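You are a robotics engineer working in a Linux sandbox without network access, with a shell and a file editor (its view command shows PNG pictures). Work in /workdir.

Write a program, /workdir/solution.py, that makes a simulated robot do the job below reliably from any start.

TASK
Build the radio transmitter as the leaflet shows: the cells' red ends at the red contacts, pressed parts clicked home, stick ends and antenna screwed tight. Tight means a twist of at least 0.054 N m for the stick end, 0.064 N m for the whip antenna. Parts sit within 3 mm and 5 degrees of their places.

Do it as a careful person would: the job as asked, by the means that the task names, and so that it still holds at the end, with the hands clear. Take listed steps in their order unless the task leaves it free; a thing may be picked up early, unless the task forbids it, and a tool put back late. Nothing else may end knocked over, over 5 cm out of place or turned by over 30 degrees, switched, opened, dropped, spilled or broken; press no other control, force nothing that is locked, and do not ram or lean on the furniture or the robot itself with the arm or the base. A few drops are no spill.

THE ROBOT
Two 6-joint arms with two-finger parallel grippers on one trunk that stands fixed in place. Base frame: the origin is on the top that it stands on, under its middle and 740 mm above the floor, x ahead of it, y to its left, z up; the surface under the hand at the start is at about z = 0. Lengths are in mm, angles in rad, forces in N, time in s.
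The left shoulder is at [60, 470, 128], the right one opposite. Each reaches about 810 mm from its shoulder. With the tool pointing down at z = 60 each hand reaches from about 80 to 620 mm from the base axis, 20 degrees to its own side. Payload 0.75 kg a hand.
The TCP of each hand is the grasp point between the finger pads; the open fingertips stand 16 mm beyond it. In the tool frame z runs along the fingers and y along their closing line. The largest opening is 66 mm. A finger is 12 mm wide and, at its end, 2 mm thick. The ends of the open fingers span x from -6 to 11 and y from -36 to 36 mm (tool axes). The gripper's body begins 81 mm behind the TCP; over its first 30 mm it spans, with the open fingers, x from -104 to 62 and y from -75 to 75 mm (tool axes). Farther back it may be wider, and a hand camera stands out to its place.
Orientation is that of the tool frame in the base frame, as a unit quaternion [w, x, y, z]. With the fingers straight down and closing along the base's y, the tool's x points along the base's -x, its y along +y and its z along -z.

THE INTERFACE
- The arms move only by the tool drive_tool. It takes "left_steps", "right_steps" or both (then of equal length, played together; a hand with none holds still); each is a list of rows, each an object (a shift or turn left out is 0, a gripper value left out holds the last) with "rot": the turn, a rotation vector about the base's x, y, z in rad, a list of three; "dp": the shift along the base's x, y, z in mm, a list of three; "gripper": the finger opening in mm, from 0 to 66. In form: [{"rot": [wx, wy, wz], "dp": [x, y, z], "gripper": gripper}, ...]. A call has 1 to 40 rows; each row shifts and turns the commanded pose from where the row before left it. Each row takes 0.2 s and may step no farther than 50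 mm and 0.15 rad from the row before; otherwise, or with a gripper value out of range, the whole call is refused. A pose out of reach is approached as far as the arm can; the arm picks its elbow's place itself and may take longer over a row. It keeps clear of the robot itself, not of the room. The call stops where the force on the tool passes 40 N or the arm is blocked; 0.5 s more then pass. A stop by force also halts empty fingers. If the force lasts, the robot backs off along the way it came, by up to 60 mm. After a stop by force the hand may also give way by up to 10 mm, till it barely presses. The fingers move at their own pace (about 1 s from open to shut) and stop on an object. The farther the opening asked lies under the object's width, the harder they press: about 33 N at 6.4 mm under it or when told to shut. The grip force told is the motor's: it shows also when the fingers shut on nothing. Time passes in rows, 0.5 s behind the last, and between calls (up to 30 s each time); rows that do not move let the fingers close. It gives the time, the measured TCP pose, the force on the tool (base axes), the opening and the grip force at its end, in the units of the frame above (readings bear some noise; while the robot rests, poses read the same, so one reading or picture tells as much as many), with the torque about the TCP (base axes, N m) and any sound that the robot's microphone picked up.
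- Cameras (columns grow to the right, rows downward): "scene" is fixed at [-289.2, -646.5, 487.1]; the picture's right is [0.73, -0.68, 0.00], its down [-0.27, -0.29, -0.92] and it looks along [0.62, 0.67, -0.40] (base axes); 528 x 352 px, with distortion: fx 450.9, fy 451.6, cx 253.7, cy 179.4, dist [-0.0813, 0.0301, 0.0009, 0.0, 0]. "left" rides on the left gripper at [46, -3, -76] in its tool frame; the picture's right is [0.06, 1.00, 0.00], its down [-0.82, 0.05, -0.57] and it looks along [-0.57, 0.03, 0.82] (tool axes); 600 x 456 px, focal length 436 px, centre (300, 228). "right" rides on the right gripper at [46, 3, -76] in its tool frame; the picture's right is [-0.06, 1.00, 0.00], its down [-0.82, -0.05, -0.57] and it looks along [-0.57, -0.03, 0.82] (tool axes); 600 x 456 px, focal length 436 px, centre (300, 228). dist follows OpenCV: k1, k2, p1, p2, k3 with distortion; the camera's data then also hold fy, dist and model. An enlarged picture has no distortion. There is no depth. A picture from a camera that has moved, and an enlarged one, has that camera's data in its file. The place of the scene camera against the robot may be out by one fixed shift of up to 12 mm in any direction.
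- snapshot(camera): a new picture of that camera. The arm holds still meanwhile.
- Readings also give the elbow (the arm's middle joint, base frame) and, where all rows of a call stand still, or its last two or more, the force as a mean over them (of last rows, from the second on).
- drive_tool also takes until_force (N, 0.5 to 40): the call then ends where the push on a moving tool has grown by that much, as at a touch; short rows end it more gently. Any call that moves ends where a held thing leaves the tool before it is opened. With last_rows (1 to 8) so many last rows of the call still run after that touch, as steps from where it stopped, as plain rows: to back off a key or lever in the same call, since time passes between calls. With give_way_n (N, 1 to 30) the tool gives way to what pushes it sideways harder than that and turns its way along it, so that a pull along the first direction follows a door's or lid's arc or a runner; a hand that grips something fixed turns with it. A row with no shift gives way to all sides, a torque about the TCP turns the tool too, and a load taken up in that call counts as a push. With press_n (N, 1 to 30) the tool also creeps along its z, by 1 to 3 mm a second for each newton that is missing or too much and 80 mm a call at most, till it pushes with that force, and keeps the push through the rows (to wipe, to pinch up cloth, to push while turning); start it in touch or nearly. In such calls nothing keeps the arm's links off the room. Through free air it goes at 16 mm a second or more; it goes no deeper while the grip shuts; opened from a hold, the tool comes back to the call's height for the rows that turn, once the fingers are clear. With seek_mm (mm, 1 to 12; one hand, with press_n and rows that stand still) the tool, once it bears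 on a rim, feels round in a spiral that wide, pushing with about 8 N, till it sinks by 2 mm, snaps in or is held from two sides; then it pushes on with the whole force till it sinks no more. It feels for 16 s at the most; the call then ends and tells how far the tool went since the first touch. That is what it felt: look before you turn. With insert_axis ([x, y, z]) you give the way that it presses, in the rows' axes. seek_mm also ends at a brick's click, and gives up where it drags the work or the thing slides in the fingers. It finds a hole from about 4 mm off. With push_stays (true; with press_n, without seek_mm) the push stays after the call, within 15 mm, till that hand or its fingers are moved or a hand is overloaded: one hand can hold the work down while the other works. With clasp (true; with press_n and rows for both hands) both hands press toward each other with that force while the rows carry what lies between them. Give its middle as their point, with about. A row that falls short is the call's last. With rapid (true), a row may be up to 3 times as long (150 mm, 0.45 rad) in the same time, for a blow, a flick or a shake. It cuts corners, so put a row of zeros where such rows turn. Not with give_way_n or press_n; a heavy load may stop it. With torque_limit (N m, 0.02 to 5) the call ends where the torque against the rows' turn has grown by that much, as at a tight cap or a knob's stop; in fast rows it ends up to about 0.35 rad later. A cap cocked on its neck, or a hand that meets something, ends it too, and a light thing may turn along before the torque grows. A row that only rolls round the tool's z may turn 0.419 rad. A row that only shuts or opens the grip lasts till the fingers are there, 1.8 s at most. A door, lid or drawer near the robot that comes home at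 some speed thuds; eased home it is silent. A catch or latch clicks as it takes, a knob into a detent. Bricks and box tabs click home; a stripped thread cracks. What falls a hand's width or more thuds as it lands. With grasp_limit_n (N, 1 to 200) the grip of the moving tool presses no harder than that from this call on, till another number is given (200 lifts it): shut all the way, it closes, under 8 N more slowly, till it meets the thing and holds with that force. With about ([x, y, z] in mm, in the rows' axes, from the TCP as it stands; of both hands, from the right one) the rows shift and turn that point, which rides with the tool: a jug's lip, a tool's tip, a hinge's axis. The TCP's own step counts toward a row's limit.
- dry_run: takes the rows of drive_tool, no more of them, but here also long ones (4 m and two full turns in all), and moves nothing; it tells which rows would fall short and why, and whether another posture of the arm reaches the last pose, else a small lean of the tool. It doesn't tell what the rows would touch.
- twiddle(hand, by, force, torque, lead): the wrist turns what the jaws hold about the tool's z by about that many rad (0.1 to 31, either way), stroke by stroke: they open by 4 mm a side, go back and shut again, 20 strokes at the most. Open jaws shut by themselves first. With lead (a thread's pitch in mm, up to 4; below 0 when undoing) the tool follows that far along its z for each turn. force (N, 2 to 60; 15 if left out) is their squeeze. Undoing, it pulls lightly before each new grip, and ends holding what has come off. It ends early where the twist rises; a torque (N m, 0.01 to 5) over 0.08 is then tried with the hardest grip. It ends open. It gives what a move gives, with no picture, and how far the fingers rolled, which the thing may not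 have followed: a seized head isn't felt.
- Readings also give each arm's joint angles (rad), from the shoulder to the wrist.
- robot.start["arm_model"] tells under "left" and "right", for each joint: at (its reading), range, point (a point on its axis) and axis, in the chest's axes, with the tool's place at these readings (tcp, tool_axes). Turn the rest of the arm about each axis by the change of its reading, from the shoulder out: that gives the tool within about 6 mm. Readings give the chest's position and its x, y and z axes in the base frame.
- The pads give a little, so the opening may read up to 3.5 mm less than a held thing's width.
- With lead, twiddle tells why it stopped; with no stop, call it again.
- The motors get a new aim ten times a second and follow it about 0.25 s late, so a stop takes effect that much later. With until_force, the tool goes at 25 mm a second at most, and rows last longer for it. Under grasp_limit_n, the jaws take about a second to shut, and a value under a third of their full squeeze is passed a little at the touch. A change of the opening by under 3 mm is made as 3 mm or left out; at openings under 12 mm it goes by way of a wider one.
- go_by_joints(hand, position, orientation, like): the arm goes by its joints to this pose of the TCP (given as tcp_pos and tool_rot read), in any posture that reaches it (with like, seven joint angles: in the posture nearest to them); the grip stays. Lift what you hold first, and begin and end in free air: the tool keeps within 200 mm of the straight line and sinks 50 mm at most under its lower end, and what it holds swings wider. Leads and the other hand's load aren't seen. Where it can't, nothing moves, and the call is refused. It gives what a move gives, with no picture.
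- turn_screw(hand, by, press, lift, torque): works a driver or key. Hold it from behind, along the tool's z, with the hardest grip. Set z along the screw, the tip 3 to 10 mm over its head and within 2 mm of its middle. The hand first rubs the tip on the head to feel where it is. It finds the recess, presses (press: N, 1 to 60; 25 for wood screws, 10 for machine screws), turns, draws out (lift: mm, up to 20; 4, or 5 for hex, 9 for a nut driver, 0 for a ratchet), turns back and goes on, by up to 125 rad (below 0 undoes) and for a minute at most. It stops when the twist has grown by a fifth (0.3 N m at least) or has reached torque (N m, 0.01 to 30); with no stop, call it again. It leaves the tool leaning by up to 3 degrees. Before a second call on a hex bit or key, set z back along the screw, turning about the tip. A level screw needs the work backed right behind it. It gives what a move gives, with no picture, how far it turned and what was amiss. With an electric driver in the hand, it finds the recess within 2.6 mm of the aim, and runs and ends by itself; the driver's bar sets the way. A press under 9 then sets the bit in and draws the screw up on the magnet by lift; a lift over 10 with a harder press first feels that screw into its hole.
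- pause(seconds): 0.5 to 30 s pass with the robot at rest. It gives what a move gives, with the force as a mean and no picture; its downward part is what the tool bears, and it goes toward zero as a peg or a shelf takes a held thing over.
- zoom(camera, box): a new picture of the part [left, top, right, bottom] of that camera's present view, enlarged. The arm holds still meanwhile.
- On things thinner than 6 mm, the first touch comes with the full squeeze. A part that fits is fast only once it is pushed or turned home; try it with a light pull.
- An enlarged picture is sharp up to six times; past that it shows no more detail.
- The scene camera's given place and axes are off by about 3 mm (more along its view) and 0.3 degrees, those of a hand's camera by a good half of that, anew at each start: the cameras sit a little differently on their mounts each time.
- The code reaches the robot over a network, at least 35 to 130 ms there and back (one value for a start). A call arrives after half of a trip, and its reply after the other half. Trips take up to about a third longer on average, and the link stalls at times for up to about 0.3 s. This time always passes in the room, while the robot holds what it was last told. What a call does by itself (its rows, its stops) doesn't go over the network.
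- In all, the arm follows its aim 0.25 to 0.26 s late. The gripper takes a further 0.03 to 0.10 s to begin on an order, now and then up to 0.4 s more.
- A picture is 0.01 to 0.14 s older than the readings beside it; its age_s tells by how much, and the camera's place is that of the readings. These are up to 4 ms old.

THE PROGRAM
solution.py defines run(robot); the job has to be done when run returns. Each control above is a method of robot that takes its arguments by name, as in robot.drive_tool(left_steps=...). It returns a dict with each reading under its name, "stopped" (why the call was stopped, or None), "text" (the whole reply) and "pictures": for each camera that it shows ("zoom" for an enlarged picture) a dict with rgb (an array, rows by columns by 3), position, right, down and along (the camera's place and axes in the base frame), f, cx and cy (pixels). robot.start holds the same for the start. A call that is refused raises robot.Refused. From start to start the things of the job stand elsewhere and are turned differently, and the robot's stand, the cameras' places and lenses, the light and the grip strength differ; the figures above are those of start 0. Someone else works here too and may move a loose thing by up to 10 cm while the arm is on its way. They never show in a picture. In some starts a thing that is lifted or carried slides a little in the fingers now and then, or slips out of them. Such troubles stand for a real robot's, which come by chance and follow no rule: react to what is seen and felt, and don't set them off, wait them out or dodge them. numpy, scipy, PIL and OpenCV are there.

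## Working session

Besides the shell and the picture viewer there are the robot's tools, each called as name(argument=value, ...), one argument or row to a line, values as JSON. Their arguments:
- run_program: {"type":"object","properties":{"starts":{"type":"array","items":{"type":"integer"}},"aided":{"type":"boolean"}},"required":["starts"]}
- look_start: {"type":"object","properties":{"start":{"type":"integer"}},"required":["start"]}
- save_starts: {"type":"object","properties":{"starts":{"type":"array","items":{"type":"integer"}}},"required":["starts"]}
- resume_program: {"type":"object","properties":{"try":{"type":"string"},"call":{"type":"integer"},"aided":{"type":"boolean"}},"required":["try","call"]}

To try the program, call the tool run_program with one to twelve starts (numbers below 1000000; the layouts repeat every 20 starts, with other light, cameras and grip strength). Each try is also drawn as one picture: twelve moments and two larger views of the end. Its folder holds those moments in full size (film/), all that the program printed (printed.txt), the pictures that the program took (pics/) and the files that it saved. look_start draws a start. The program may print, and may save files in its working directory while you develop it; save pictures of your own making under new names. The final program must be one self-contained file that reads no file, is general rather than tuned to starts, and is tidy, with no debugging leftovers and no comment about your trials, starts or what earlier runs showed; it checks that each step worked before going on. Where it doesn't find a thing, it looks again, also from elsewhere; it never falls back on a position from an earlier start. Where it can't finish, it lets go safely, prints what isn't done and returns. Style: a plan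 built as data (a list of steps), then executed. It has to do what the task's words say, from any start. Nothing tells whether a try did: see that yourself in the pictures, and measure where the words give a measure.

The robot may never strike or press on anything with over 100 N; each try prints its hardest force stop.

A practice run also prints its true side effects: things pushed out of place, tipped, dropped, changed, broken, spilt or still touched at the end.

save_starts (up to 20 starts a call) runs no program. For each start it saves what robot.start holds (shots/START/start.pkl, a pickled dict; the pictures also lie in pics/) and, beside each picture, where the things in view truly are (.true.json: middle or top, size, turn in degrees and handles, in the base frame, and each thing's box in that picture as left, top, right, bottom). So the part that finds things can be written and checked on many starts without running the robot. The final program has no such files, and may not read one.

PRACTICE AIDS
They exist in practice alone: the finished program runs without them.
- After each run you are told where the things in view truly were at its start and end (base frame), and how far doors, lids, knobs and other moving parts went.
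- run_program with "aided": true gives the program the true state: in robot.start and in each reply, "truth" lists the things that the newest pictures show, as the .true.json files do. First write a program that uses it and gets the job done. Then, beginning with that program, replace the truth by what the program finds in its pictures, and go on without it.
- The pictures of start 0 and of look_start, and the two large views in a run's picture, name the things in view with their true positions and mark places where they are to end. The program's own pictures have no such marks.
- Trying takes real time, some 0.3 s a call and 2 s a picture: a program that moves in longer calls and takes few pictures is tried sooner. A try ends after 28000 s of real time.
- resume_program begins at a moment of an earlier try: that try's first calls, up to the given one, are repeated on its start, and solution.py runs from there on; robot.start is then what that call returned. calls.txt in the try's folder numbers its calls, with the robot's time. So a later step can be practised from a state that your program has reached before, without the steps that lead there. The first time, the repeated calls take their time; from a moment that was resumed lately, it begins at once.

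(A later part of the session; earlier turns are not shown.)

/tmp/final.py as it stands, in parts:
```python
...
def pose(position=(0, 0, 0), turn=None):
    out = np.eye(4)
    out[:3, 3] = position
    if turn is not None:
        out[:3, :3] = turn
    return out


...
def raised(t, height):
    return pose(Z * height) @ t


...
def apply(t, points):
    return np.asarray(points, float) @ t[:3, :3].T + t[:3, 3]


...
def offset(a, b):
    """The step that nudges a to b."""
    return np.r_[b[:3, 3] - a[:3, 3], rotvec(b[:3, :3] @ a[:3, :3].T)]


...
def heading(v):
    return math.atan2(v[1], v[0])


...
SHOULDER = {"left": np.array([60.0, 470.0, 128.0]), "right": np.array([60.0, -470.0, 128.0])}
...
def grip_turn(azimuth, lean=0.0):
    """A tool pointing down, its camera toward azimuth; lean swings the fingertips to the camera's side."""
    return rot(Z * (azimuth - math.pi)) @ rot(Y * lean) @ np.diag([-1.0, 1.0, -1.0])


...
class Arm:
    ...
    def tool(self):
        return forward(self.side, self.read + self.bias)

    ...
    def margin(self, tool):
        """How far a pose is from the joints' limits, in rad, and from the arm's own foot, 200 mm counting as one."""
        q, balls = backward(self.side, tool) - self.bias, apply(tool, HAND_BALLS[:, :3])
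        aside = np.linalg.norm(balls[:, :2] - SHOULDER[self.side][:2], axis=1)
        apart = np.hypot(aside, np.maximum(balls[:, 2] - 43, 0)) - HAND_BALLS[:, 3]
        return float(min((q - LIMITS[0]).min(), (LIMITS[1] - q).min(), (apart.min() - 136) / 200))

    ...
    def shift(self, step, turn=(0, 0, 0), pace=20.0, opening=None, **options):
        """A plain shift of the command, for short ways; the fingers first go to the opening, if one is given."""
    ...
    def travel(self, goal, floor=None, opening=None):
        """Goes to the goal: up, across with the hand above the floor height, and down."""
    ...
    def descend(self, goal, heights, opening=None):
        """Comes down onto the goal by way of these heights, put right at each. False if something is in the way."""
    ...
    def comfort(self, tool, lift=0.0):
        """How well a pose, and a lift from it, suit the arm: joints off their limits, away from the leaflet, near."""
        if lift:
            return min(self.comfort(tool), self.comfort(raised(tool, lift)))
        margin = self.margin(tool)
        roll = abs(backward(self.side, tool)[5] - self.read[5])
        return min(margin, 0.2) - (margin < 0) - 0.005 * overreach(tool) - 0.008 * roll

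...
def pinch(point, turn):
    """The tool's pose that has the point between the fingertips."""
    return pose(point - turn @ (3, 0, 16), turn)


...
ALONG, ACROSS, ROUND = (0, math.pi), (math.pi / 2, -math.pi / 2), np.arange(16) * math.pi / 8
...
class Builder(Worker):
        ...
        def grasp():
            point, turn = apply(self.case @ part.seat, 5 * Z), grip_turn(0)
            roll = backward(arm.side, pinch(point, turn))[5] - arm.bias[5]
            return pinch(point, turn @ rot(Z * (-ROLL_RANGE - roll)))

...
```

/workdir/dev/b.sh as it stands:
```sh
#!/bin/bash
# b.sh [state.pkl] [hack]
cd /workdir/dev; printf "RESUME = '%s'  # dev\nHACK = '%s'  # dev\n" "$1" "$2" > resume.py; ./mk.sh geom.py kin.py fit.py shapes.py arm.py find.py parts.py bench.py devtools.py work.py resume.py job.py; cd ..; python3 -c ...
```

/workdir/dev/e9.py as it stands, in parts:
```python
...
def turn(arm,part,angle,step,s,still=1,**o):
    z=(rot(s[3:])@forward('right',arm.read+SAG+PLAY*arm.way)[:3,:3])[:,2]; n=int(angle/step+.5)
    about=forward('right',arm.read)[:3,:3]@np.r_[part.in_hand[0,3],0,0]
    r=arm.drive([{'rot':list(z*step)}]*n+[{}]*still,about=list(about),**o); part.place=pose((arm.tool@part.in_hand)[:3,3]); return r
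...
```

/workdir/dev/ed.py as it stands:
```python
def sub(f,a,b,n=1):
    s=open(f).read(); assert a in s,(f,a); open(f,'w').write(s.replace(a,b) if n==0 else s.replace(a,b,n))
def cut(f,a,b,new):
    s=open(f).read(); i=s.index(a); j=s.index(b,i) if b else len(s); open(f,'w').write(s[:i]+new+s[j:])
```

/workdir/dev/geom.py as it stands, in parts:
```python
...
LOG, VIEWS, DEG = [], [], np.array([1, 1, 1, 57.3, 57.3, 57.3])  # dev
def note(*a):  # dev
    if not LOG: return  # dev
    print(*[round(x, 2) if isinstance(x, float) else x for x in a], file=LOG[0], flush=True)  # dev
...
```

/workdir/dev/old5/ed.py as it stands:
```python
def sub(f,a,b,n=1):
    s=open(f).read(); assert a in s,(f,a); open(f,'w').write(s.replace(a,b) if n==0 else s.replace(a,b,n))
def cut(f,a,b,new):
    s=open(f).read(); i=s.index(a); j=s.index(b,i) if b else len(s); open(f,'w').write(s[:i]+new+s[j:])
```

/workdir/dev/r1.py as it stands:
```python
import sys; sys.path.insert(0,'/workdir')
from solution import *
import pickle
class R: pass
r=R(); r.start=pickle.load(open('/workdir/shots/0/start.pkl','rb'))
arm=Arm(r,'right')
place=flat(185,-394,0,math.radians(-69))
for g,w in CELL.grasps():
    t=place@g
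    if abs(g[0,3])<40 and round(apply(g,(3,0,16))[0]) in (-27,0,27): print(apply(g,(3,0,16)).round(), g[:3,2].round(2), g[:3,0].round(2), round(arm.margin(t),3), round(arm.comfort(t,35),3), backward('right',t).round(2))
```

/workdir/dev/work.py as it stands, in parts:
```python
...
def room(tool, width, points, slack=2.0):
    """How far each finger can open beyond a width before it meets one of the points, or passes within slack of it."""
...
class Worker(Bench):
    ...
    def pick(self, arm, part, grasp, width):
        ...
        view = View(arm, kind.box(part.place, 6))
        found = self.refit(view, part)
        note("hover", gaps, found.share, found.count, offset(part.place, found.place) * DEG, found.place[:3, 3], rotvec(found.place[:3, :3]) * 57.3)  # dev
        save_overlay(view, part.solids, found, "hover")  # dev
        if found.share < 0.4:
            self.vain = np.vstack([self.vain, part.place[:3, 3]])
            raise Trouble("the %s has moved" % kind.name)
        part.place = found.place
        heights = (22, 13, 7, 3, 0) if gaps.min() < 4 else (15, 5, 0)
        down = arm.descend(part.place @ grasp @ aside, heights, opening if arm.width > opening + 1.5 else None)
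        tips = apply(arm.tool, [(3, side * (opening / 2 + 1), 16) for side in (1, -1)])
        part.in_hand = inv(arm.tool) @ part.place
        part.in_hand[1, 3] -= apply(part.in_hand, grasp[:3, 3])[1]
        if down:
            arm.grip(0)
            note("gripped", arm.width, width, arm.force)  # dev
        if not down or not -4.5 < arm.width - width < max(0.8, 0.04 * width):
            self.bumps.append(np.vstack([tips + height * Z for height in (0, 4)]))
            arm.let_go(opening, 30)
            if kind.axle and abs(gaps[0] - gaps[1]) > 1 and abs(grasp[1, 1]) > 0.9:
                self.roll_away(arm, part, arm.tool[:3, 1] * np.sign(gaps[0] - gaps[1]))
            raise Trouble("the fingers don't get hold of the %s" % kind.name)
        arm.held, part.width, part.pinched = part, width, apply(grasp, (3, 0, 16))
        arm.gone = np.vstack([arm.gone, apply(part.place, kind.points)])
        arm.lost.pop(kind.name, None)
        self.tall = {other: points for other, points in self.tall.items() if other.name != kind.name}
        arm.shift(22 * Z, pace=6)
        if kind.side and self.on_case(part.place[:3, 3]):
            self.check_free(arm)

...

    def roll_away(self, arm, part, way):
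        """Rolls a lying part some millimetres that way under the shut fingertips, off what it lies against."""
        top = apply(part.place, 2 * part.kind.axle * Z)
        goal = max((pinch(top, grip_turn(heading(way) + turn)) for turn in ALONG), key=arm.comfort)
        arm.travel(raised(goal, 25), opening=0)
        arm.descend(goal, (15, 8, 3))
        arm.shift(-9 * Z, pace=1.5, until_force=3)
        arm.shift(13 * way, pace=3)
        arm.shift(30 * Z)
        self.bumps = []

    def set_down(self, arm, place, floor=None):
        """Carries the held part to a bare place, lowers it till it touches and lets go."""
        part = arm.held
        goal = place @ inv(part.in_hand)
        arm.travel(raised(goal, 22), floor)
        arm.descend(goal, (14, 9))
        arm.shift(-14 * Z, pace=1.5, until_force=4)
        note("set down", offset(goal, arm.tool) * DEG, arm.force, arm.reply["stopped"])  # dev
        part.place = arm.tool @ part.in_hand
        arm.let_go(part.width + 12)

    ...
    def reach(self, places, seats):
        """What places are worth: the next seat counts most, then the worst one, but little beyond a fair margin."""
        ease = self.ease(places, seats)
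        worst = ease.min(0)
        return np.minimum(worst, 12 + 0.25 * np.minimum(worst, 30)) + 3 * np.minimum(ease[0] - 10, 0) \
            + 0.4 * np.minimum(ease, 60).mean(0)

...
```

View /workdir/pics/a.png

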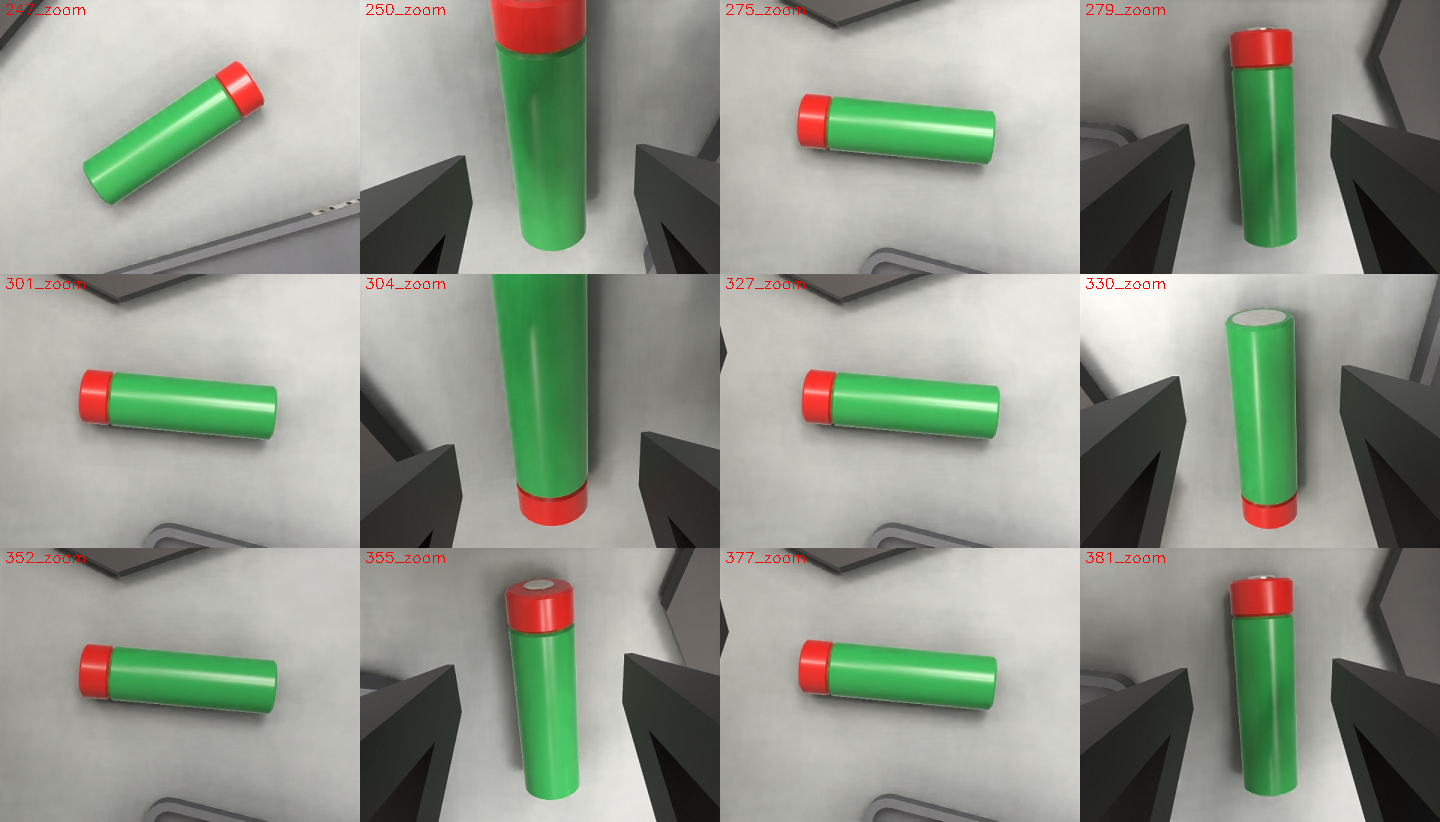

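```bash
cd /workdir/dev; python3 - <<'EOF'
from ed import sub, cut
sub("work.py", '''            if kind.axle and abs(gaps[0] - gaps[1]) > 1 and abs(grasp[1, 1]) > 0.9:
                self.roll_away(arm, part, arm.tool[:3, 1] * np.sign(gaps[0] - gaps[1]))
''', '''            if kind.axle and arm.margin(take) < 0:
                ways = part.place[:3, 1], -part.place[:3, 1]
                self.roll_away(arm, part, max(ways, key=lambda way: arm.margin(pose(20 * way) @ take)), 3)
            elif kind.axle and abs(gaps[0] - gaps[1]) > 1 and abs(grasp[1, 1]) > 0.9:
                self.roll_away(arm, part, arm.tool[:3, 1] * np.sign(gaps[0] - gaps[1]), 1)
''')
sub("work.py", '''        heights = (22, 13, 7, 3, 0) if gaps.min() < 4 else (15, 5, 0)
        down = arm.descend(part.place @ grasp @ aside, heights, opening if arm.width > opening + 1.5 else None)
''', '''        take, heights = part.place @ grasp @ aside, (22, 13, 7, 3, 0) if gaps.min() < 4 else (15, 5, 0)
        down = arm.descend(take, heights, opening if arm.width > opening + 1.5 else None)
''')
cut("work.py", "    def roll_away(", "    def set_down(", '''    def roll_away(self, arm, part, way, strokes):
        """Rolls a lying part that way under the shut fingertips: off what it lies against, or into the arm's reach."""
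        axle, step = part.kind.axle, 6.5
        turns = [grip_turn(heading(way) + azimuth, lean) for azimuth in ALONG for lean in (0, 0.25, -0.25, 0.5, -0.5)]
        for stroke in range(strokes):
            middle = apply(part.place, axle * Z) + stroke * step * way
            goal = max((pinch(middle - axle * turn[:, 2], turn) for turn in turns),
                       key=lambda at: arm.comfort(at) - 0.4 * abs(at[2, 0]) - (room(at, 0, part.around).min() < -5))
            arm.travel(raised(goal, 25), opening=0)
            arm.descend(goal, (15, 8, 3))
            arm.shift(-9 * Z, pace=1.5, until_force=3)
            note("roll", arm.margin(goal), goal[:3, 2], offset(goal, arm.tool) * DEG, arm.force)  # dev
            arm.shift(step * (way + goal[:3, 0] * np.sign(goal[:3, 0] @ way)), pace=3)
            arm.shift(30 * Z)
        self.bumps = []

''')
EOF
grep -n "STATE" ../runs/070_start169/log.txt | head -6; ./b.sh /workdir/runs/070_start169/state_4.pkl 'builder.right.stale = True'; cat >> r1.py <<'EOF'
print()
for r in (165,150,140,130,120,112):
  for hd in (0.0,0.54,1.1):
    u=np.array([math.cos(hd),math.sin(hd),0]); mid=SHOULDER['right']*(1,1,0)+r*u+9*Z
    o=[]
    for az in ALONG:
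      for lean in (0,.25,-.25,.5,-.5):
        t=grip_turn(hd+az,lean); g=pinch(mid-9*t[:,2],t); o.append((round(arm.comfort(g)-0.4*abs(g[2,0]),3),round(az,1),lean,round(arm.margin(g),3)))
    print(r,hd,max(o))
EOF
python3 r1.py | tail -18
```

```text
2:STATE 0 call 0
10:STATE 1 call 27
19:STATE 2 call 52
42:STATE 3 call 84
93:STATE 4 call 131
161:STATE 5 call 196
165 0.0 (np.float64(0.111), 3.1, 0, 0.118)
165 0.54 (np.float64(0.111), 3.1, 0, 0.118)
165 1.1 (np.float64(0.111), 3.1, 0, 0.118)
150 0.0 (np.float64(0.038), 3.1, 0, 0.045)
150 0.54 (np.float64(0.038), 3.1, 0, 0.045)
150 1.1 (np.float64(0.038), 3.1, 0, 0.045)
140 0.0 (np.float64(-0.04), 3.1, 0.25, 0.066)
140 0.54 (np.float64(-0.04), 3.1, 0.25, 0.066)
140 1.1 (np.float64(-0.04), 3.1, 0.25, 0.066)
130 0.0 (np.float64(-0.088), 3.1, 0.25, 0.018)
130 0.54 (np.float64(-0.088), 3.1, 0.25, 0.018)
130 1.1 (np.float64(-0.088), 3.1, 0.25, 0.018)
120 0.0 (np.float64(-0.167), 3.1, 0.5, 0.031)
120 0.54 (np.float64(-0.167), 3.1, 0.5, 0.031)
120 1.1 (np.float64(-0.167), 3.1, 0.5, 0.031)
112 0.0 (np.float64(-1.144), 3.1, 0, -0.137)
112 0.54 (np.float64(-1.144), 3.1, 0, -0.137)
112 1.1 (np.float64(-1.144), 3.1, 0, -0.137)
```

```bash
cd /workdir/dev; cat bench.py | sed -n 1,260p
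```

```text
from parts import *

# ---------------------------------------------------------------- knowing the bench

CASE_BOX = [slab((-96, 96), (-68, 68), (0, 36), "blind"), slab((-85, 85), (10, 64), (36, 64), "blind")]
TABLE = ground_grid((300, 0), 540, 3.0, 8.0)[:, 100:-100]


class Bench:
    """The two arms and what is known of the case and of the table round it."""

    def __init__(self, robot):
        self.arms = self.left, self.right = Arm(robot, "left"), Arm(robot, "right")
        self.case, self.solids, self.points = None, CASE_FLOOR + CASE_SHELL, cloud(CASE_FLOOR + CASE_SHELL)
        self.busy, self.aligned = self.right, False  # the arm that may be over the work; whether the two agree

    def other(self, arm):
        return self.left if arm is self.right else self.right

    def use(self, arm):
        """Clears the other arm out of the way, and lets this one see for itself where the case is, if it is free."""
        if self.busy is not arm:
            self.park(self.other(arm))
            self.busy = arm
            if arm.sightings and not arm.held:
                before = self.case
                self.find_case(arm)
                if not self.aligned:
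                    self.align(arm, before)
        return arm

    def align(self, arm, before):
        """Sets the waists' bias so that this arm sees the case where the other saw it, unless it has been moved."""
        pair, weights = (self.other(arm), arm), np.array([0.5, 0.5, 150])
        slopes = np.array([[*np.cross(Z, self.case[:3, 3] - SHOULDER[a.side])[:2], 1] for a in pair]).T * (1, -1)
        miss = offset(before, self.case)[[0, 1, 5]]
        turns = np.linalg.lstsq(np.vstack([slopes * weights[:, None], 50 * np.eye(2)]), np.r_[miss * weights, 0, 0],
                                rcond=None)[0]
        note("align", arm.side, miss, turns * 57.3, norm((miss - slopes @ turns) * weights), arm.bias * 57.3)  # dev
        if norm((miss - slopes @ turns) * weights) < 4 and all(abs(a.bias[0] + t) < 0.085 for a, t in zip(pair, turns)):
            self.aligned = True
            for each, turn in zip(pair, turns):
                each.bias[0] += turn
            self.case = pose(SHOULDER[arm.side], rot(Z * turns[1])) @ pose(-SHOULDER[arm.side]) @ self.case

    def on_case(self, points, border=0.0):
        return (np.abs(apply(inv(self.case), points)[..., :2]) < (90 + border, 68 + border)).all(-1)

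    def park(self, arm):
        arm.travel(pose((260, 440 * arm.sign, 200), grip_turn(math.pi)), floor=125)

    def find_case(self, arm):
        """Looks down from high up, at one place after another, till it sees the case."""
        places = [(290, 20), (250, -40), (250, 90), (370, 60), (370, -50), (180, 20), (290, -170), (290, 200)]
        hold, levels = (spread((15, 15, 3), (1, 1, 5)), [-3]) if arm.sightings else (spread(15, 5), [-3, -15, 9])
        for x, y in ([self.case[:2, 3]] if self.case is not None else []) + places:
            for height in (300, 280, 230):
                goal = arm.gaze(np.array([x, y, 10.0]), height, leans=(0.6, 0.45, 0.3))
                if goal is None:
                    break
                arm.travel(goal, opening=66)
                view = View(arm)
                candidates = spots([view], self.solids, np.eye(4), 2 * math.pi, 2)
                for _, at in candidates:
                    found = max((view.fit(self.solids, raised(at, z), 8, hold, 10) for z in levels),
                                key=lambda f: f.share)
                    note("case?", arm.side, _, found.share, found.count, found.place[:3, 3], heading(found.place[:3, 0]) * 57.3)  # dev
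                    if found.share > 0.5 and found.count > 100:
                        if self.case is not None and norm(offset(self.case, found.place)[:2]) > 35:
                            self.left.stale = self.right.stale = True
                        self.case = flat(*found.place[:3, 3], heading(found.place[:3, 0]))
                        return view, found
                if not candidates or candidates[0][0] < 0.12:
                    break
                x, y = candidates[0][1][:2, 3]
        raise Trouble("the case is not to be seen")

    def study_case(self, arm, angles):
        """Calibrates the arm on the case, seen with the wrist at the given rolls and leans."""
        self.use(arm)
        lost = True
        for roll, lean in angles:
            if lost:
                view, found = self.find_case(arm)
                arm.sightings.append([(view.read, found)])
                self.case = arm.calibrate()
            azimuth = heading(SHOULDER[arm.side] - self.case[:3, 3]) + roll
            goal = arm.gaze(self.case[:3, 3] + 10 * Z, 200, azimuth + np.linspace(-0.45, 0.45, 7), (lean,))
            lost = False
            if goal is not None:
                arm.travel(goal)
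                view = View(arm)
                found = view.fit(self.solids, self.case, 5, spread(15, 5))
                note("study", arm.side, roll, lean, found.share, found.count, offset(self.case, found.place) * DEG)  # dev
                lost = found.share < 0.5 or found.count < 80
                if not lost:
                    arm.sightings[-1].append((view.read, found))
                    self.case = arm.calibrate()
        if lost:
            self.find_case(arm)

    def survey(self, arm):
        """Pictures of the arm's side of the table from above, the case left out."""
        self.use(arm)
        arm.views, arm.gone, arm.stale = [], np.zeros((0, 3)), False
        for x, y in (200, 90), (370, 90), (380, 230), (200, 230), (230, 370), (390, 370):
            goal = arm.gaze(np.array([x, arm.sign * y, 0.0]), 280, leans=(0.6, 0.45, 0.3))
            if goal is None:
                continue
            arm.travel(goal, opening=66)
            view = View(arm)
            view.blinds.append((CASE_BOX, inv(view.eye) @ self.case))
            view.case = self.case
            arm.views.append(view)

    def open_space(self):
        """For each point of TABLE, how far it is from anything but the case."""
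        seen, taken = np.zeros((2,) + TABLE.shape[:2], bool)
        for view in self.left.views + self.right.views:
            creases, clear = view.colours(TABLE, view.picture.creases())
            seen |= clear | (np.abs(apply(inv(view.case), TABLE)[..., :2]) < (125, 100)).all(-1)
            taken |= (cv2.erode(np.uint8(clear), np.ones((5, 5))) > 0) & (creases > 0.5)
        seen = cv2.morphologyEx(np.uint8(seen), cv2.MORPH_CLOSE, np.ones((15, 15))) > 0
        return 3 * cv2.distanceTransform(np.uint8(seen & ~taken), cv2.DIST_L2, 5)
```

resume_program(
  try="069_start169",
  call=225,
)

```text
start 169: the program ran to its end; ended at 1220 s after 806 calls; force stops 0; side effects: none; picture: runs/071_start169/film.png
truly, at the start (base frame, mm): transmitter case middle [307.0, -17.0, 22.0], turned -5.0 degrees; red gimbal middle [371.0, -166.0, 28.0], turned -78.0 degrees; blue gimbal middle [388.0, -244.0, 28.0], turned -78.0 degrees; face plate middle [310.0, 242.0, 19.0], turned -110.0 degrees; screen middle [208.0, 302.0, 12.0], turned -107.0 degrees; radio module middle [184.0, 240.0, 14.0], turned -1.0 degrees; stick end middle [307.0, -118.0, 6.0], turned -79.0 degrees; trim knob middle [228.0, -209.0, 13.0], turned 95.0 degrees; round cell middle [171.0, -213.0, 9.0], turned -70.0 degrees; stick end middle [324.0, -235.0, 12.0], turned -132.0 degrees; trim knob middle [315.0, -185.0, 13.0], turned 142.0 degrees; round cell middle [174.0, -346.0, 9.0], turned 120.0 degrees; whip antenna middle [403.0, -309.0, 40.0], turned -78.0 degrees; transmitter leaflet middle [575.0, 10.0, 133.0], turned -89.0 degrees; face plate tray middle [270.0, 237.0, 7.0], turned -107.0 degrees; gimbal tray middle [317.0, -246.0, 8.0], turned -78.0 degrees
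truly, at the end (base frame, mm): transmitter case middle [283.0, -24.0, 22.0], turned 169.0 degrees; red gimbal middle [328.0, -53.0, 28.0], turned 79.0 degrees; blue gimbal middle [230.0, -34.0, 28.0], turned 78.0 degrees; face plate middle [283.0, -24.0, 36.0], turned 169.0 degrees; screen middle [290.0, 12.0, 39.0], turned -11.0 degrees; stick end middle [230.0, -34.0, 52.0], turned -35.0 degrees; trim knob middle [345.0, -91.0, 43.0], turned 65.0 degrees; stick end middle [328.0, -53.0, 52.0], turned -8.0 degrees; trim knob middle [200.0, -63.0, 43.0], turned -156.0 degrees; whip antenna middle [272.0, -77.0, 71.0], turned 41.0 degrees; face plate tray middle [270.0, 237.0, 7.0], turned -107.0 degrees; gimbal tray middle [313.0, -247.0, 8.0], turned -79.0 degrees
second cell: the fingers don't get hold of the cell
the transmitter is built
```

```bash
cd /workdir/runs/071_start169; sed -n '1,/radio module real/p' log.txt | grep -v "pic \|press" | cut -c1-230 | head -70
```

```text
===== second cell real 0 cpu 0 sim 0 MB 206
STATE 4 call 0
candidates 0.0 [(np.float64(0.85), 9, array([ 187., -389.]))]
inspect cell 9 [ 186.81 -388.55    3.  ] [1.   0.09 1.   0.94 0.17 0.94] 1.0 127 [ 184.32 -390.06   -0.1 ] [  0.04   0.06 -68.39]
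   painted [0.96 0.99]
choose -1.07 17.7 [-7.05  0.   20.24] [-0.97  0.   -0.25] [1. 0. 0.] pick alone -1.0
   SAID right right hand out of reach, approached as far as the arm can: row 2 (row 2: the arm would meet the robot's body; short by 10.0 mm and 0.0 rad)
travel short right None [-0.13  0.77 -8.9  -0.   -0.01  0.  ]
hover [7. 7.] 0.99 149 [-0.46 -0.5   1.16 -0.28 -0.11 -0.06] [ 183.86 -390.56    1.06] [ -0.14  -0.21 -68.45]
   SAID right right hand out of reach, approached as far as the arm can: row 1 (row 1: the arm would meet the robot's body; short by 13.0 mm and 0.0 rad)
   down 15 [ 0.52 -0.54 24.63  0.4   0.44 -0.17] [1.4 0.8 3. ] 0.5
   SAID right right hand out of reach, approached as far as the arm can: row 1 (row 1: the arm would meet the robot's body; short by 18.0 mm and 0.0 rad)
   down 5 [ 0.44 -0.64 34.5   0.41  0.44 -0.15] [0.7 1.9 3.8] 1.3
   SAID right right hand out of reach, approached as far as the arm can: row 1 (row 1: the arm would meet the robot's body; short by 19.0 mm and 0.0 rad)
   down 0 [ 0.49 -0.63 39.34  0.45  0.41 -0.15] [-0.6  1.3  3.6] 1.1
   down 15 [ 0.99 -0.55 -0.84  0.08 -0.13 -0.2 ] [0.1 0.6 1.9] 0.0
   down 8 [ 0.2  -0.44  1.19  0.04 -0.09 -0.26] [ 1.7 -0.4  3.4] 0.9
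   down 3 [ 0.16  0.57  0.17 -0.02 -0.05 -0.39] [ 0.8 -0.6  3.4] 0.9
   SAID right stopped in row 4 (right hand): the force on the tool changed by as much as was asked; the commanded pose now lies on the row's line, as far along as t
roll 0.0 [ 0.  0. -1.] [-0.49  0.07  0.16 -0.18  0.1  -0.3 ] [-0.8  1.3 -0.6]
   down 15 [-0.18  0.44  2.44  0.53 -0.73 -0.11] [1.  0.2 3.7] 1.2
   down 8 [-0.55  0.19 -0.28  0.47 -0.64 -0.11] [ 1.3 -0.4  3.7] 1.2
   down 3 [-0.27 -0.27 -0.14  0.46 -0.64 -0.29] [1.2 1.2 2.9] 0.3
   SAID right stopped in row 5 (right hand): the force on the tool changed by as much as was asked; the commanded pose now lies on the row's line, as far along as t
roll 0.04 [ 0.  0. -1.] [-0.12 -0.27  0.06  0.46 -0.5  -0.48] [0.1 1.  0.6]
   down 15 [-0.36  0.25  2.88  0.52 -0.63 -0.25] [ 1.  -0.4  3.8] 1.2
   down 8 [-0.25  0.22  0.39  0.47 -0.65 -0.17] [0.7 0.9 3.4] 0.5
   down 3 [ 0.74  0.   -0.1   0.47 -0.68 -0.4 ] [0.9 0.4 4.4] 1.0
   SAID right stopped in row 5 (right hand): the force on the tool changed by as much as was asked; the commanded pose now lies on the row's line, as far along as t
roll 0.07 [ 0.  0. -1.] [ 1.38  0.11  0.1   0.35 -0.59 -0.37] [ 0.6 -0.2  1.6]
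TROUBLE second cell the fingers don't get hold of the cell 
case? right 0.54 0.81 341 [281.93 -15.3    0.52] 170.41
candidates 0.0 [(np.float64(0.87), 9, array([ 197., -385.]))]
inspect cell 9 [ 197.48 -385.4     3.  ] [1.   0.18 1.   0.93 0.18 0.93] 1.0 141 [ 196.74 -385.48    0.02] [  0.05   0.07 -68.37]
   painted [0.96 0.99]
choose -0.95 17.7 [-0.87 -0.   18.76] [0.97 0.   0.25] [1. 0. 0.] pick alone -0.93
hover [7.   6.47] 0.95 153 [-0.91 -0.18  0.09  0.17  0.07 -0.06] [ 195.82 -385.67    0.11] [  0.16   0.23 -68.42]
   down 15 [ 0.87 -1.4   0.19 -0.15  0.    0.09] [0.7 1.1 2.6] 0.0
   down 5 [ 1.25 -0.75  0.19 -0.23 -0.14 -0.31] [2.  0.2 3.5] 0.1
   down 0 [ 0.61 -0.24  2.24 -0.29 -0.12 -0.37] [1.7 1.2 3.4] 0.0
gripped 16.8 17.7 [-0.6  1.7  4. ]
in hand 0.83 116 [ 1.    0.15 -0.04 -0.05 -0.25 -0.21] [-3.89  0.15 20.39] 16.8
sight [0.66] 273 [-0.15 -0.14 -0.81  0.18 -0.1  -0.09]
   down 36 [-1.49  0.47 -1.2   0.09 -0.03 -0.05] [1.2 1.8 3.3] 0.0
   down 28 [-1.48  0.56  1.05  0.11 -0.05  0.02] [0.3 1.1 2. ] 0.0
   down 22 [ 0.16 -0.15 -0.42  0.1  -0.08 -0.04] [1.1 1.3 2.1] 0.0
in hand 0.67 94 [ 0.26  0.11 -0.53 -0.19  0.36  0.02] [-3.63  0.26 19.85] 16.8
sight [0.75] 278 [ 0.24 -0.21 -0.    0.04  0.03 -0.01]
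   aim [ -0.28   0.19 -22.15  -0.34  -0.1    0.02]
   down 19.5 [ 0.13  0.42 -0.29  0.28  0.21 -0.18] [1.3 1.9 2.9] 0.0
   down 18.6 [ 0.04  0.34  0.43  0.25  0.22 -0.17] [1.3 1.3 2.7] 0.0
   down 15.5 [-0.23 -0.31 -0.32  0.24  0.2  -0.11] [1.1 1.8 1.9] 0.0
   down 13.5 [-0.11 -0.25  0.57  0.21  0.21 -0.14] [-0.1 -0.3  2.7] 0.0
   SAID right heard: snap
sight [0.68] 325 [-0.47 -0.17 -0.13 -0.07  0.06  0.21]
set 0.81 139 [-0.47  0.42 -0.11 -0.22  0.36 -0.49]
===== radio module real 116 cpu 11 sim 382.9 MB 284
```

```bash
cd /workdir/dev; cat drops.py; cat bd.sh; for f in ../runs/0[4-7]*/printed.txt; do if grep -qE "(radio module|screen) slipped" $f; then echo "$f: $(grep -E 'slipped|not to be seen|not done|built' $f | sort | uniq -c | cut -c1-80 | tr '\n' '|')"; fi; done; cat shapes.py | sed -n 1,80p
```

```text
# practice only: lets parts fall now and then, to exercise the recoveries
_rng = np.random.default_rng(int(abs(builder_seed) * 10))
_left = {k for k, p in DROP_ODDS.items() if _rng.random() < p}
_pick, _drive = Worker.pick, Arm.drive
def _pick2(self, arm, part, grasp, width):
    _pick(self, arm, part, grasp, width)
    if part.kind.name in _left and (part.seat is not None or part.kind.name == "case" or _rng.random() < 0.3):
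        _left.discard(part.kind.name)
        part.drop_in = 3 if _rng.random() < 0.45 else int(_rng.integers(5, 16))
def _drive2(self, rows, **options):
    n = getattr(self.held, "drop_in", None)
    if n is not None:
        if n <= len(rows) or ("rapid" not in options):
            n = max(1, min(n, len(rows)))
            rows = [dict(r) for r in rows[:n]]; rows[-1]["gripper"] = float(min(66, self.held.width + 6))
            self.take(self.robot.drive_tool(**{self.side + "_steps": rows}, rapid=options.get("rapid", False)))
            note("DROPPED", self.held.kind.name, self.tool[:3, 3])
            return _drive(self, [{"gripper": 0.0}, {}])
        self.held.drop_in = n - len(rows)
    return _drive(self, rows, **options)
Worker.pick, Arm.drive = _pick2, _drive2
#!/bin/bash
# bd.sh 'odds dict'
./b.sh "" "globals().update(builder_seed=robot.start[\"left_tcp_pos\"][0] + 7 * robot.start[\"right_tcp_pos\"][1] + 1000 * robot.start[\"pictures\"][\"scene\"][\"f\"], DROP_ODDS=$1); exec(open(\"/workdir/dev/drops.py\").read(), globals())"
../runs/052_start88/printed.txt:       1 screen: the screen slipped out of the fingers|      1 the transmitter is built|
../runs/061_start125/printed.txt:       1 blue gimbal: the blue gimbal slipped out of the fingers|      1 first cell: the cell slipped out of the fingers|      1 first stick end: the stick end slipped out of the fingers|      1 first trim knob: the trim knob slipped out of the fingers|      1 radio module: the radio module slipped out of the fingers|      1 red gimbal: the red gimbal slipped out of the fingers|      1 screen: the screen slipped out of the fingers|      1 the transmitter is built|      1 whip antenna: the whip antenna slipped out of the fingers|
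../runs/061_start126/printed.txt:       1 face plate: the face plate slipped out of the fingers|      1 first trim knob: the trim knob slipped out of the fingers|      1 radio module: the radio module slipped out of the fingers|      1 screen: the screen slipped out of the fingers|      1 the transmitter is built|
../runs/061_start127/printed.txt:       1 not done: radio module, red gimbal, blue gimbal, face plate, screen, fir|      5 radio module: the radio module is not to be seen|      1 radio module: the radio module slipped out of the fingers|
../runs/061_start128/printed.txt:       1 blue gimbal: the blue gimbal slipped out of the fingers|      1 first cell: the cell slipped out of the fingers|      1 first stick end: the stick end slipped out of the fingers|      1 radio module: the radio module slipped out of the fingers|      1 screen: the screen slipped out of the fingers|      1 the transmitter is built|      1 whip antenna: the whip antenna slipped out of the fingers|
../runs/061_start129/printed.txt:       1 face plate: the face plate slipped out of the fingers|      1 first stick end: the stick end slipped out of the fingers|      1 first trim knob: the trim knob slipped out of the fingers|      1 radio module: the radio module slipped out of the fingers|      1 screen: the screen slipped out of the fingers|      1 the transmitter is built|      1 whip antenna: the whip antenna slipped out of the fingers|
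../runs/061_start130/printed.txt:       1 not done: screen, first trim knob, second trim knob, first stick end, se|      1 radio module: the radio module slipped out of the fingers|      1 screen: the screen slipped out of the fingers|
../runs/061_start131/printed.txt:       1 blue gimbal: the blue gimbal slipped out of the fingers|      1 face plate: the face plate slipped out of the fingers|      1 first trim knob: the trim knob slipped out of the fingers|      1 radio module: the radio module slipped out of the fingers|      1 screen: the screen slipped out of the fingers|      1 the transmitter is built|      1 whip antenna: the whip antenna slipped out of the fingers|
../runs/061_start132/printed.txt:       1 first cell: the cell slipped out of the fingers|      1 not done: radio module, red gimbal, blue gimbal, face plate, screen, fir|      5 radio module: the radio module is not to be seen|      1 radio module: the radio module slipped out of the fingers|
../runs/061_start133/printed.txt:       1 blue gimbal: the blue gimbal slipped out of the fingers|      1 first cell: the cell slipped out of the fingers|      1 first trim knob: the trim knob slipped out of the fingers|      1 radio module: the radio module slipped out of the fingers|      1 screen: the screen slipped out of the fingers|      1 the transmitter is built|      1 whip antenna: the whip antenna slipped out of the fingers|
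../runs/061_start134/printed.txt:       1 face plate: the face plate slipped out of the fingers|      1 first stick end: the stick end slipped out of the fingers|      1 first trim knob: the trim knob slipped out of the fingers|      1 radio module: the radio module slipped out of the fingers|      1 screen: the screen slipped out of the fingers|      1 the transmitter is built|      1 whip antenna: the whip antenna slipped out of the fingers|
from geom import *

# ---------------------------------------------------------------- the kit's shapes, each about the middle of its foot


def case_floor():
    """What lies inside the open case."""
    solids = [slab((-82, 82), (-60, 60), (3, 6.5), "green"), slab((-10, 10), (25, 33), (6.5, 7), "blind")]
    solids += fence((0, 16), (14.5, 18.5), 2.6, (6.5, 11.5), (1.5, 2.5), "black")
    for side, paint in ((-1, "red"), (1, "blue")):
        solids += fence((50 * side, 20), (23.4, 23.4), 2.7, (6.5, 14.55), (1.5, 2.5), paint)
        for end, contact in ((1, "red"), (-1, "black")):
            solids.append(bar([(33.15, 6.5), (37.6, 6.5), (37.6, 25.5), (36.6, 25.5), (33.15, 23.8)], (-8, 8), contact,
                              flat(42 * side, -38, 0, (1 - end) * math.pi / 2)))
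            x = 42 * side + 22 * end
            solids.append(slab((x - 3, x + 3), (-47.25, -28.75), (6.5, 10.25), "grey"))
            solids += [bar([(9.25, 6.5), (12.5, 6.5), (12.5, 21.8), (11.5, 21.8), (9.25, 18.8)], (-3, 3), "grey",
                           flat(x, -38, 0, k * math.pi / 2)) for k in (-1, 1)]
    return solids


def case_shell():
    """The case's walls and the three posts that stand out of it."""
    solids = [bar([(near - 3, 3), (near, 3), (near, 30), (near - 3, 30)], (8 - half, half - 8), "black",
                  flat(0, 0, 0, k * math.pi / 2)) for k, (near, half) in enumerate([(88, 66), (66, 88)] * 2)]
    for side in (-1, 1):
        solids.append(slab(sorted((88 * side, 94 * side)), (-50, 42), (0, 28), "blind"))
        solids += [slab(sorted((80 * side, 88 * side)), sorted((58 * end, 66 * end)), (0, 30), "blind")
                   for end in (-1, 1)]
        solids += [lathe([(5.5, 6.5), (5.5, 30), (4, 35)], "blind", (74 * side, 54), 12),
                   lathe([(2.76, 30), (2.76, 41.8), (1.76, 42.8)], "steel", (74 * side, 54), 24)]
    return solids + [lathe([(6, 6.5), (6, 30)], "blind", (0, 54), 12),
                     lathe([(4.77, 30), (4.77, 35.1)], "yellow", (0, 54), 24),
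                     lathe([(3.08, 35.1), (3.08, 41.9), (2.08, 42.9)], "yellow", (0, 54), 24)]


def gimbal_shape(paint):
    ring = lathe([(20.2, 20.8), (20.2, 29.6), (19, 30.8)], paint, sides=48,
                 holes=[lathe([(15.95, 20.8), (15.95, 30.8)], paint, sides=48)])
    return [slab((-22.9, 22.9), (-22.9, 22.9), (0, 20.8), "black", 0.6), ring,
            lathe([(13.5, 20.8), (13.5, 28.6), (9.5, 30.8), (4.5, 32.6)], "black"),
            lathe([(4.5, 28), (4.5, 35.6)], "black", sides=16),
            lathe([(2.05, 35.6), (2.05, 43.1), (0.85, 44.3)], "steel", sides=16),
            *(lathe([(1.9, 20), (1.9, 21.5)], "white", (x, y), 16) for x in (-19.2, 19.2) for y in (-19.2, 19.2))]


def plate_shape():
    holes = [lathe([(r, 0), (r, 3.1)], "white", at, 48 if r > 10 else 24)
             for r, at in ((20.9, (-50, 20)), (20.9, (50, 20)), (5.15, (-74, 54)), (5.15, (74, 54)), (5.55, (0, 54)))]
    return [slab((-88, 88), (-66, 66), (0, 3.1), "white", 7.1, holes),
            slab((-12, 12), (-9, 33), (3.1, 16.2), "white", 3), lathe([(6, 15), (6, 16.25)], "black", (0, 20)),
            *fence((0, -36), (29.5, 15.5), 2.6, (3.1, 6.85), (1.5, 2.5), "black")]


MODULE_SHAPE = [slab((-13.07, 13.07), (-17.05, 17.05), (3.3, 14.5), "orange", 0.5),
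                slab((-14.05, 14.05), (-18, 18), (0, 3.3), "blue"),
                *(slab((x - 0.95, x + 0.95), (-15.05, 15.05), (14.5, 17.75), "orange") for x in range(-10, 11, 5))]
SCREEN_SHAPE = [slab((-29, 29), (-14.9, 14.9), (0, 11.5), "black", 0.3),
                slab((-25.15, 25.15), (-11.55, 11.55), (11.5, 11.9), "white")]
CELL_SHAPE = [solid.moved(pose(9 * Z, rot(Y * math.pi / 2))) for solid in (
    lathe([(8.1, -32.4), (8.87, -31.6), (8.87, 22.3)], "green", sides=40),
    lathe([(9, 22.3), (9, 31.4), (8.2, 32.2)], "red", sides=40),
    lathe([(4.1, 32.2), (4.1, 32.5)], "white", sides=24), lathe([(7.2, -32.5), (7.2, -31.4)], "white"))]
KNOB_SHAPE = [lathe([(8.5, 0), (8.5, 13.9)], "yellow", sides=48),
              lathe([(8.1, 13.9), (7.2, 15)], "yellow bevel", sides=48),
              lathe([(7.2, 14.9), (7.2, 15.02)], "yellow top", sides=48)]
STICK_SHAPE = [lathe([(6, 0), (6, 19)], "steel", sides=40), lathe([(5.65, 19), (5, 20)], "steel bevel", sides=40),
               lathe([(5, 19.9), (5, 20.02)], "steel top", sides=40)]
ANTENNA_SHAPE = [lathe([(7.3, 0), (7.65, 0.6), (7.65, 13.25), (7.3, 13.85)], "yellow", sides=40),
                 lathe([(5.87, 13.85), (4.65, 65.5), (3, 69)], "black")]
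FINGER = Solid([(8.1, 0.3, 16), (-2.1, 0.3, 16), (8.1, 1.9, 16), (-2.1, 1.9, 16), (24, 0.3, -60), (-15, 0.3, -60),
                (29, 25, -60), (-15, 25, -60)], "black")
FINGERS = [FINGER, Solid(FINGER.points * (1, -1, 1), "black")]
```

```bash
cd /workdir/dev; python3 final.py /tmp/final.py && cp /tmp/final.py old3/final_072.py; awk 'length>120' /tmp/final.py | wc -l; ./b.sh
```

```text
unused local spots score
undefined set()
2060 lines
0
```

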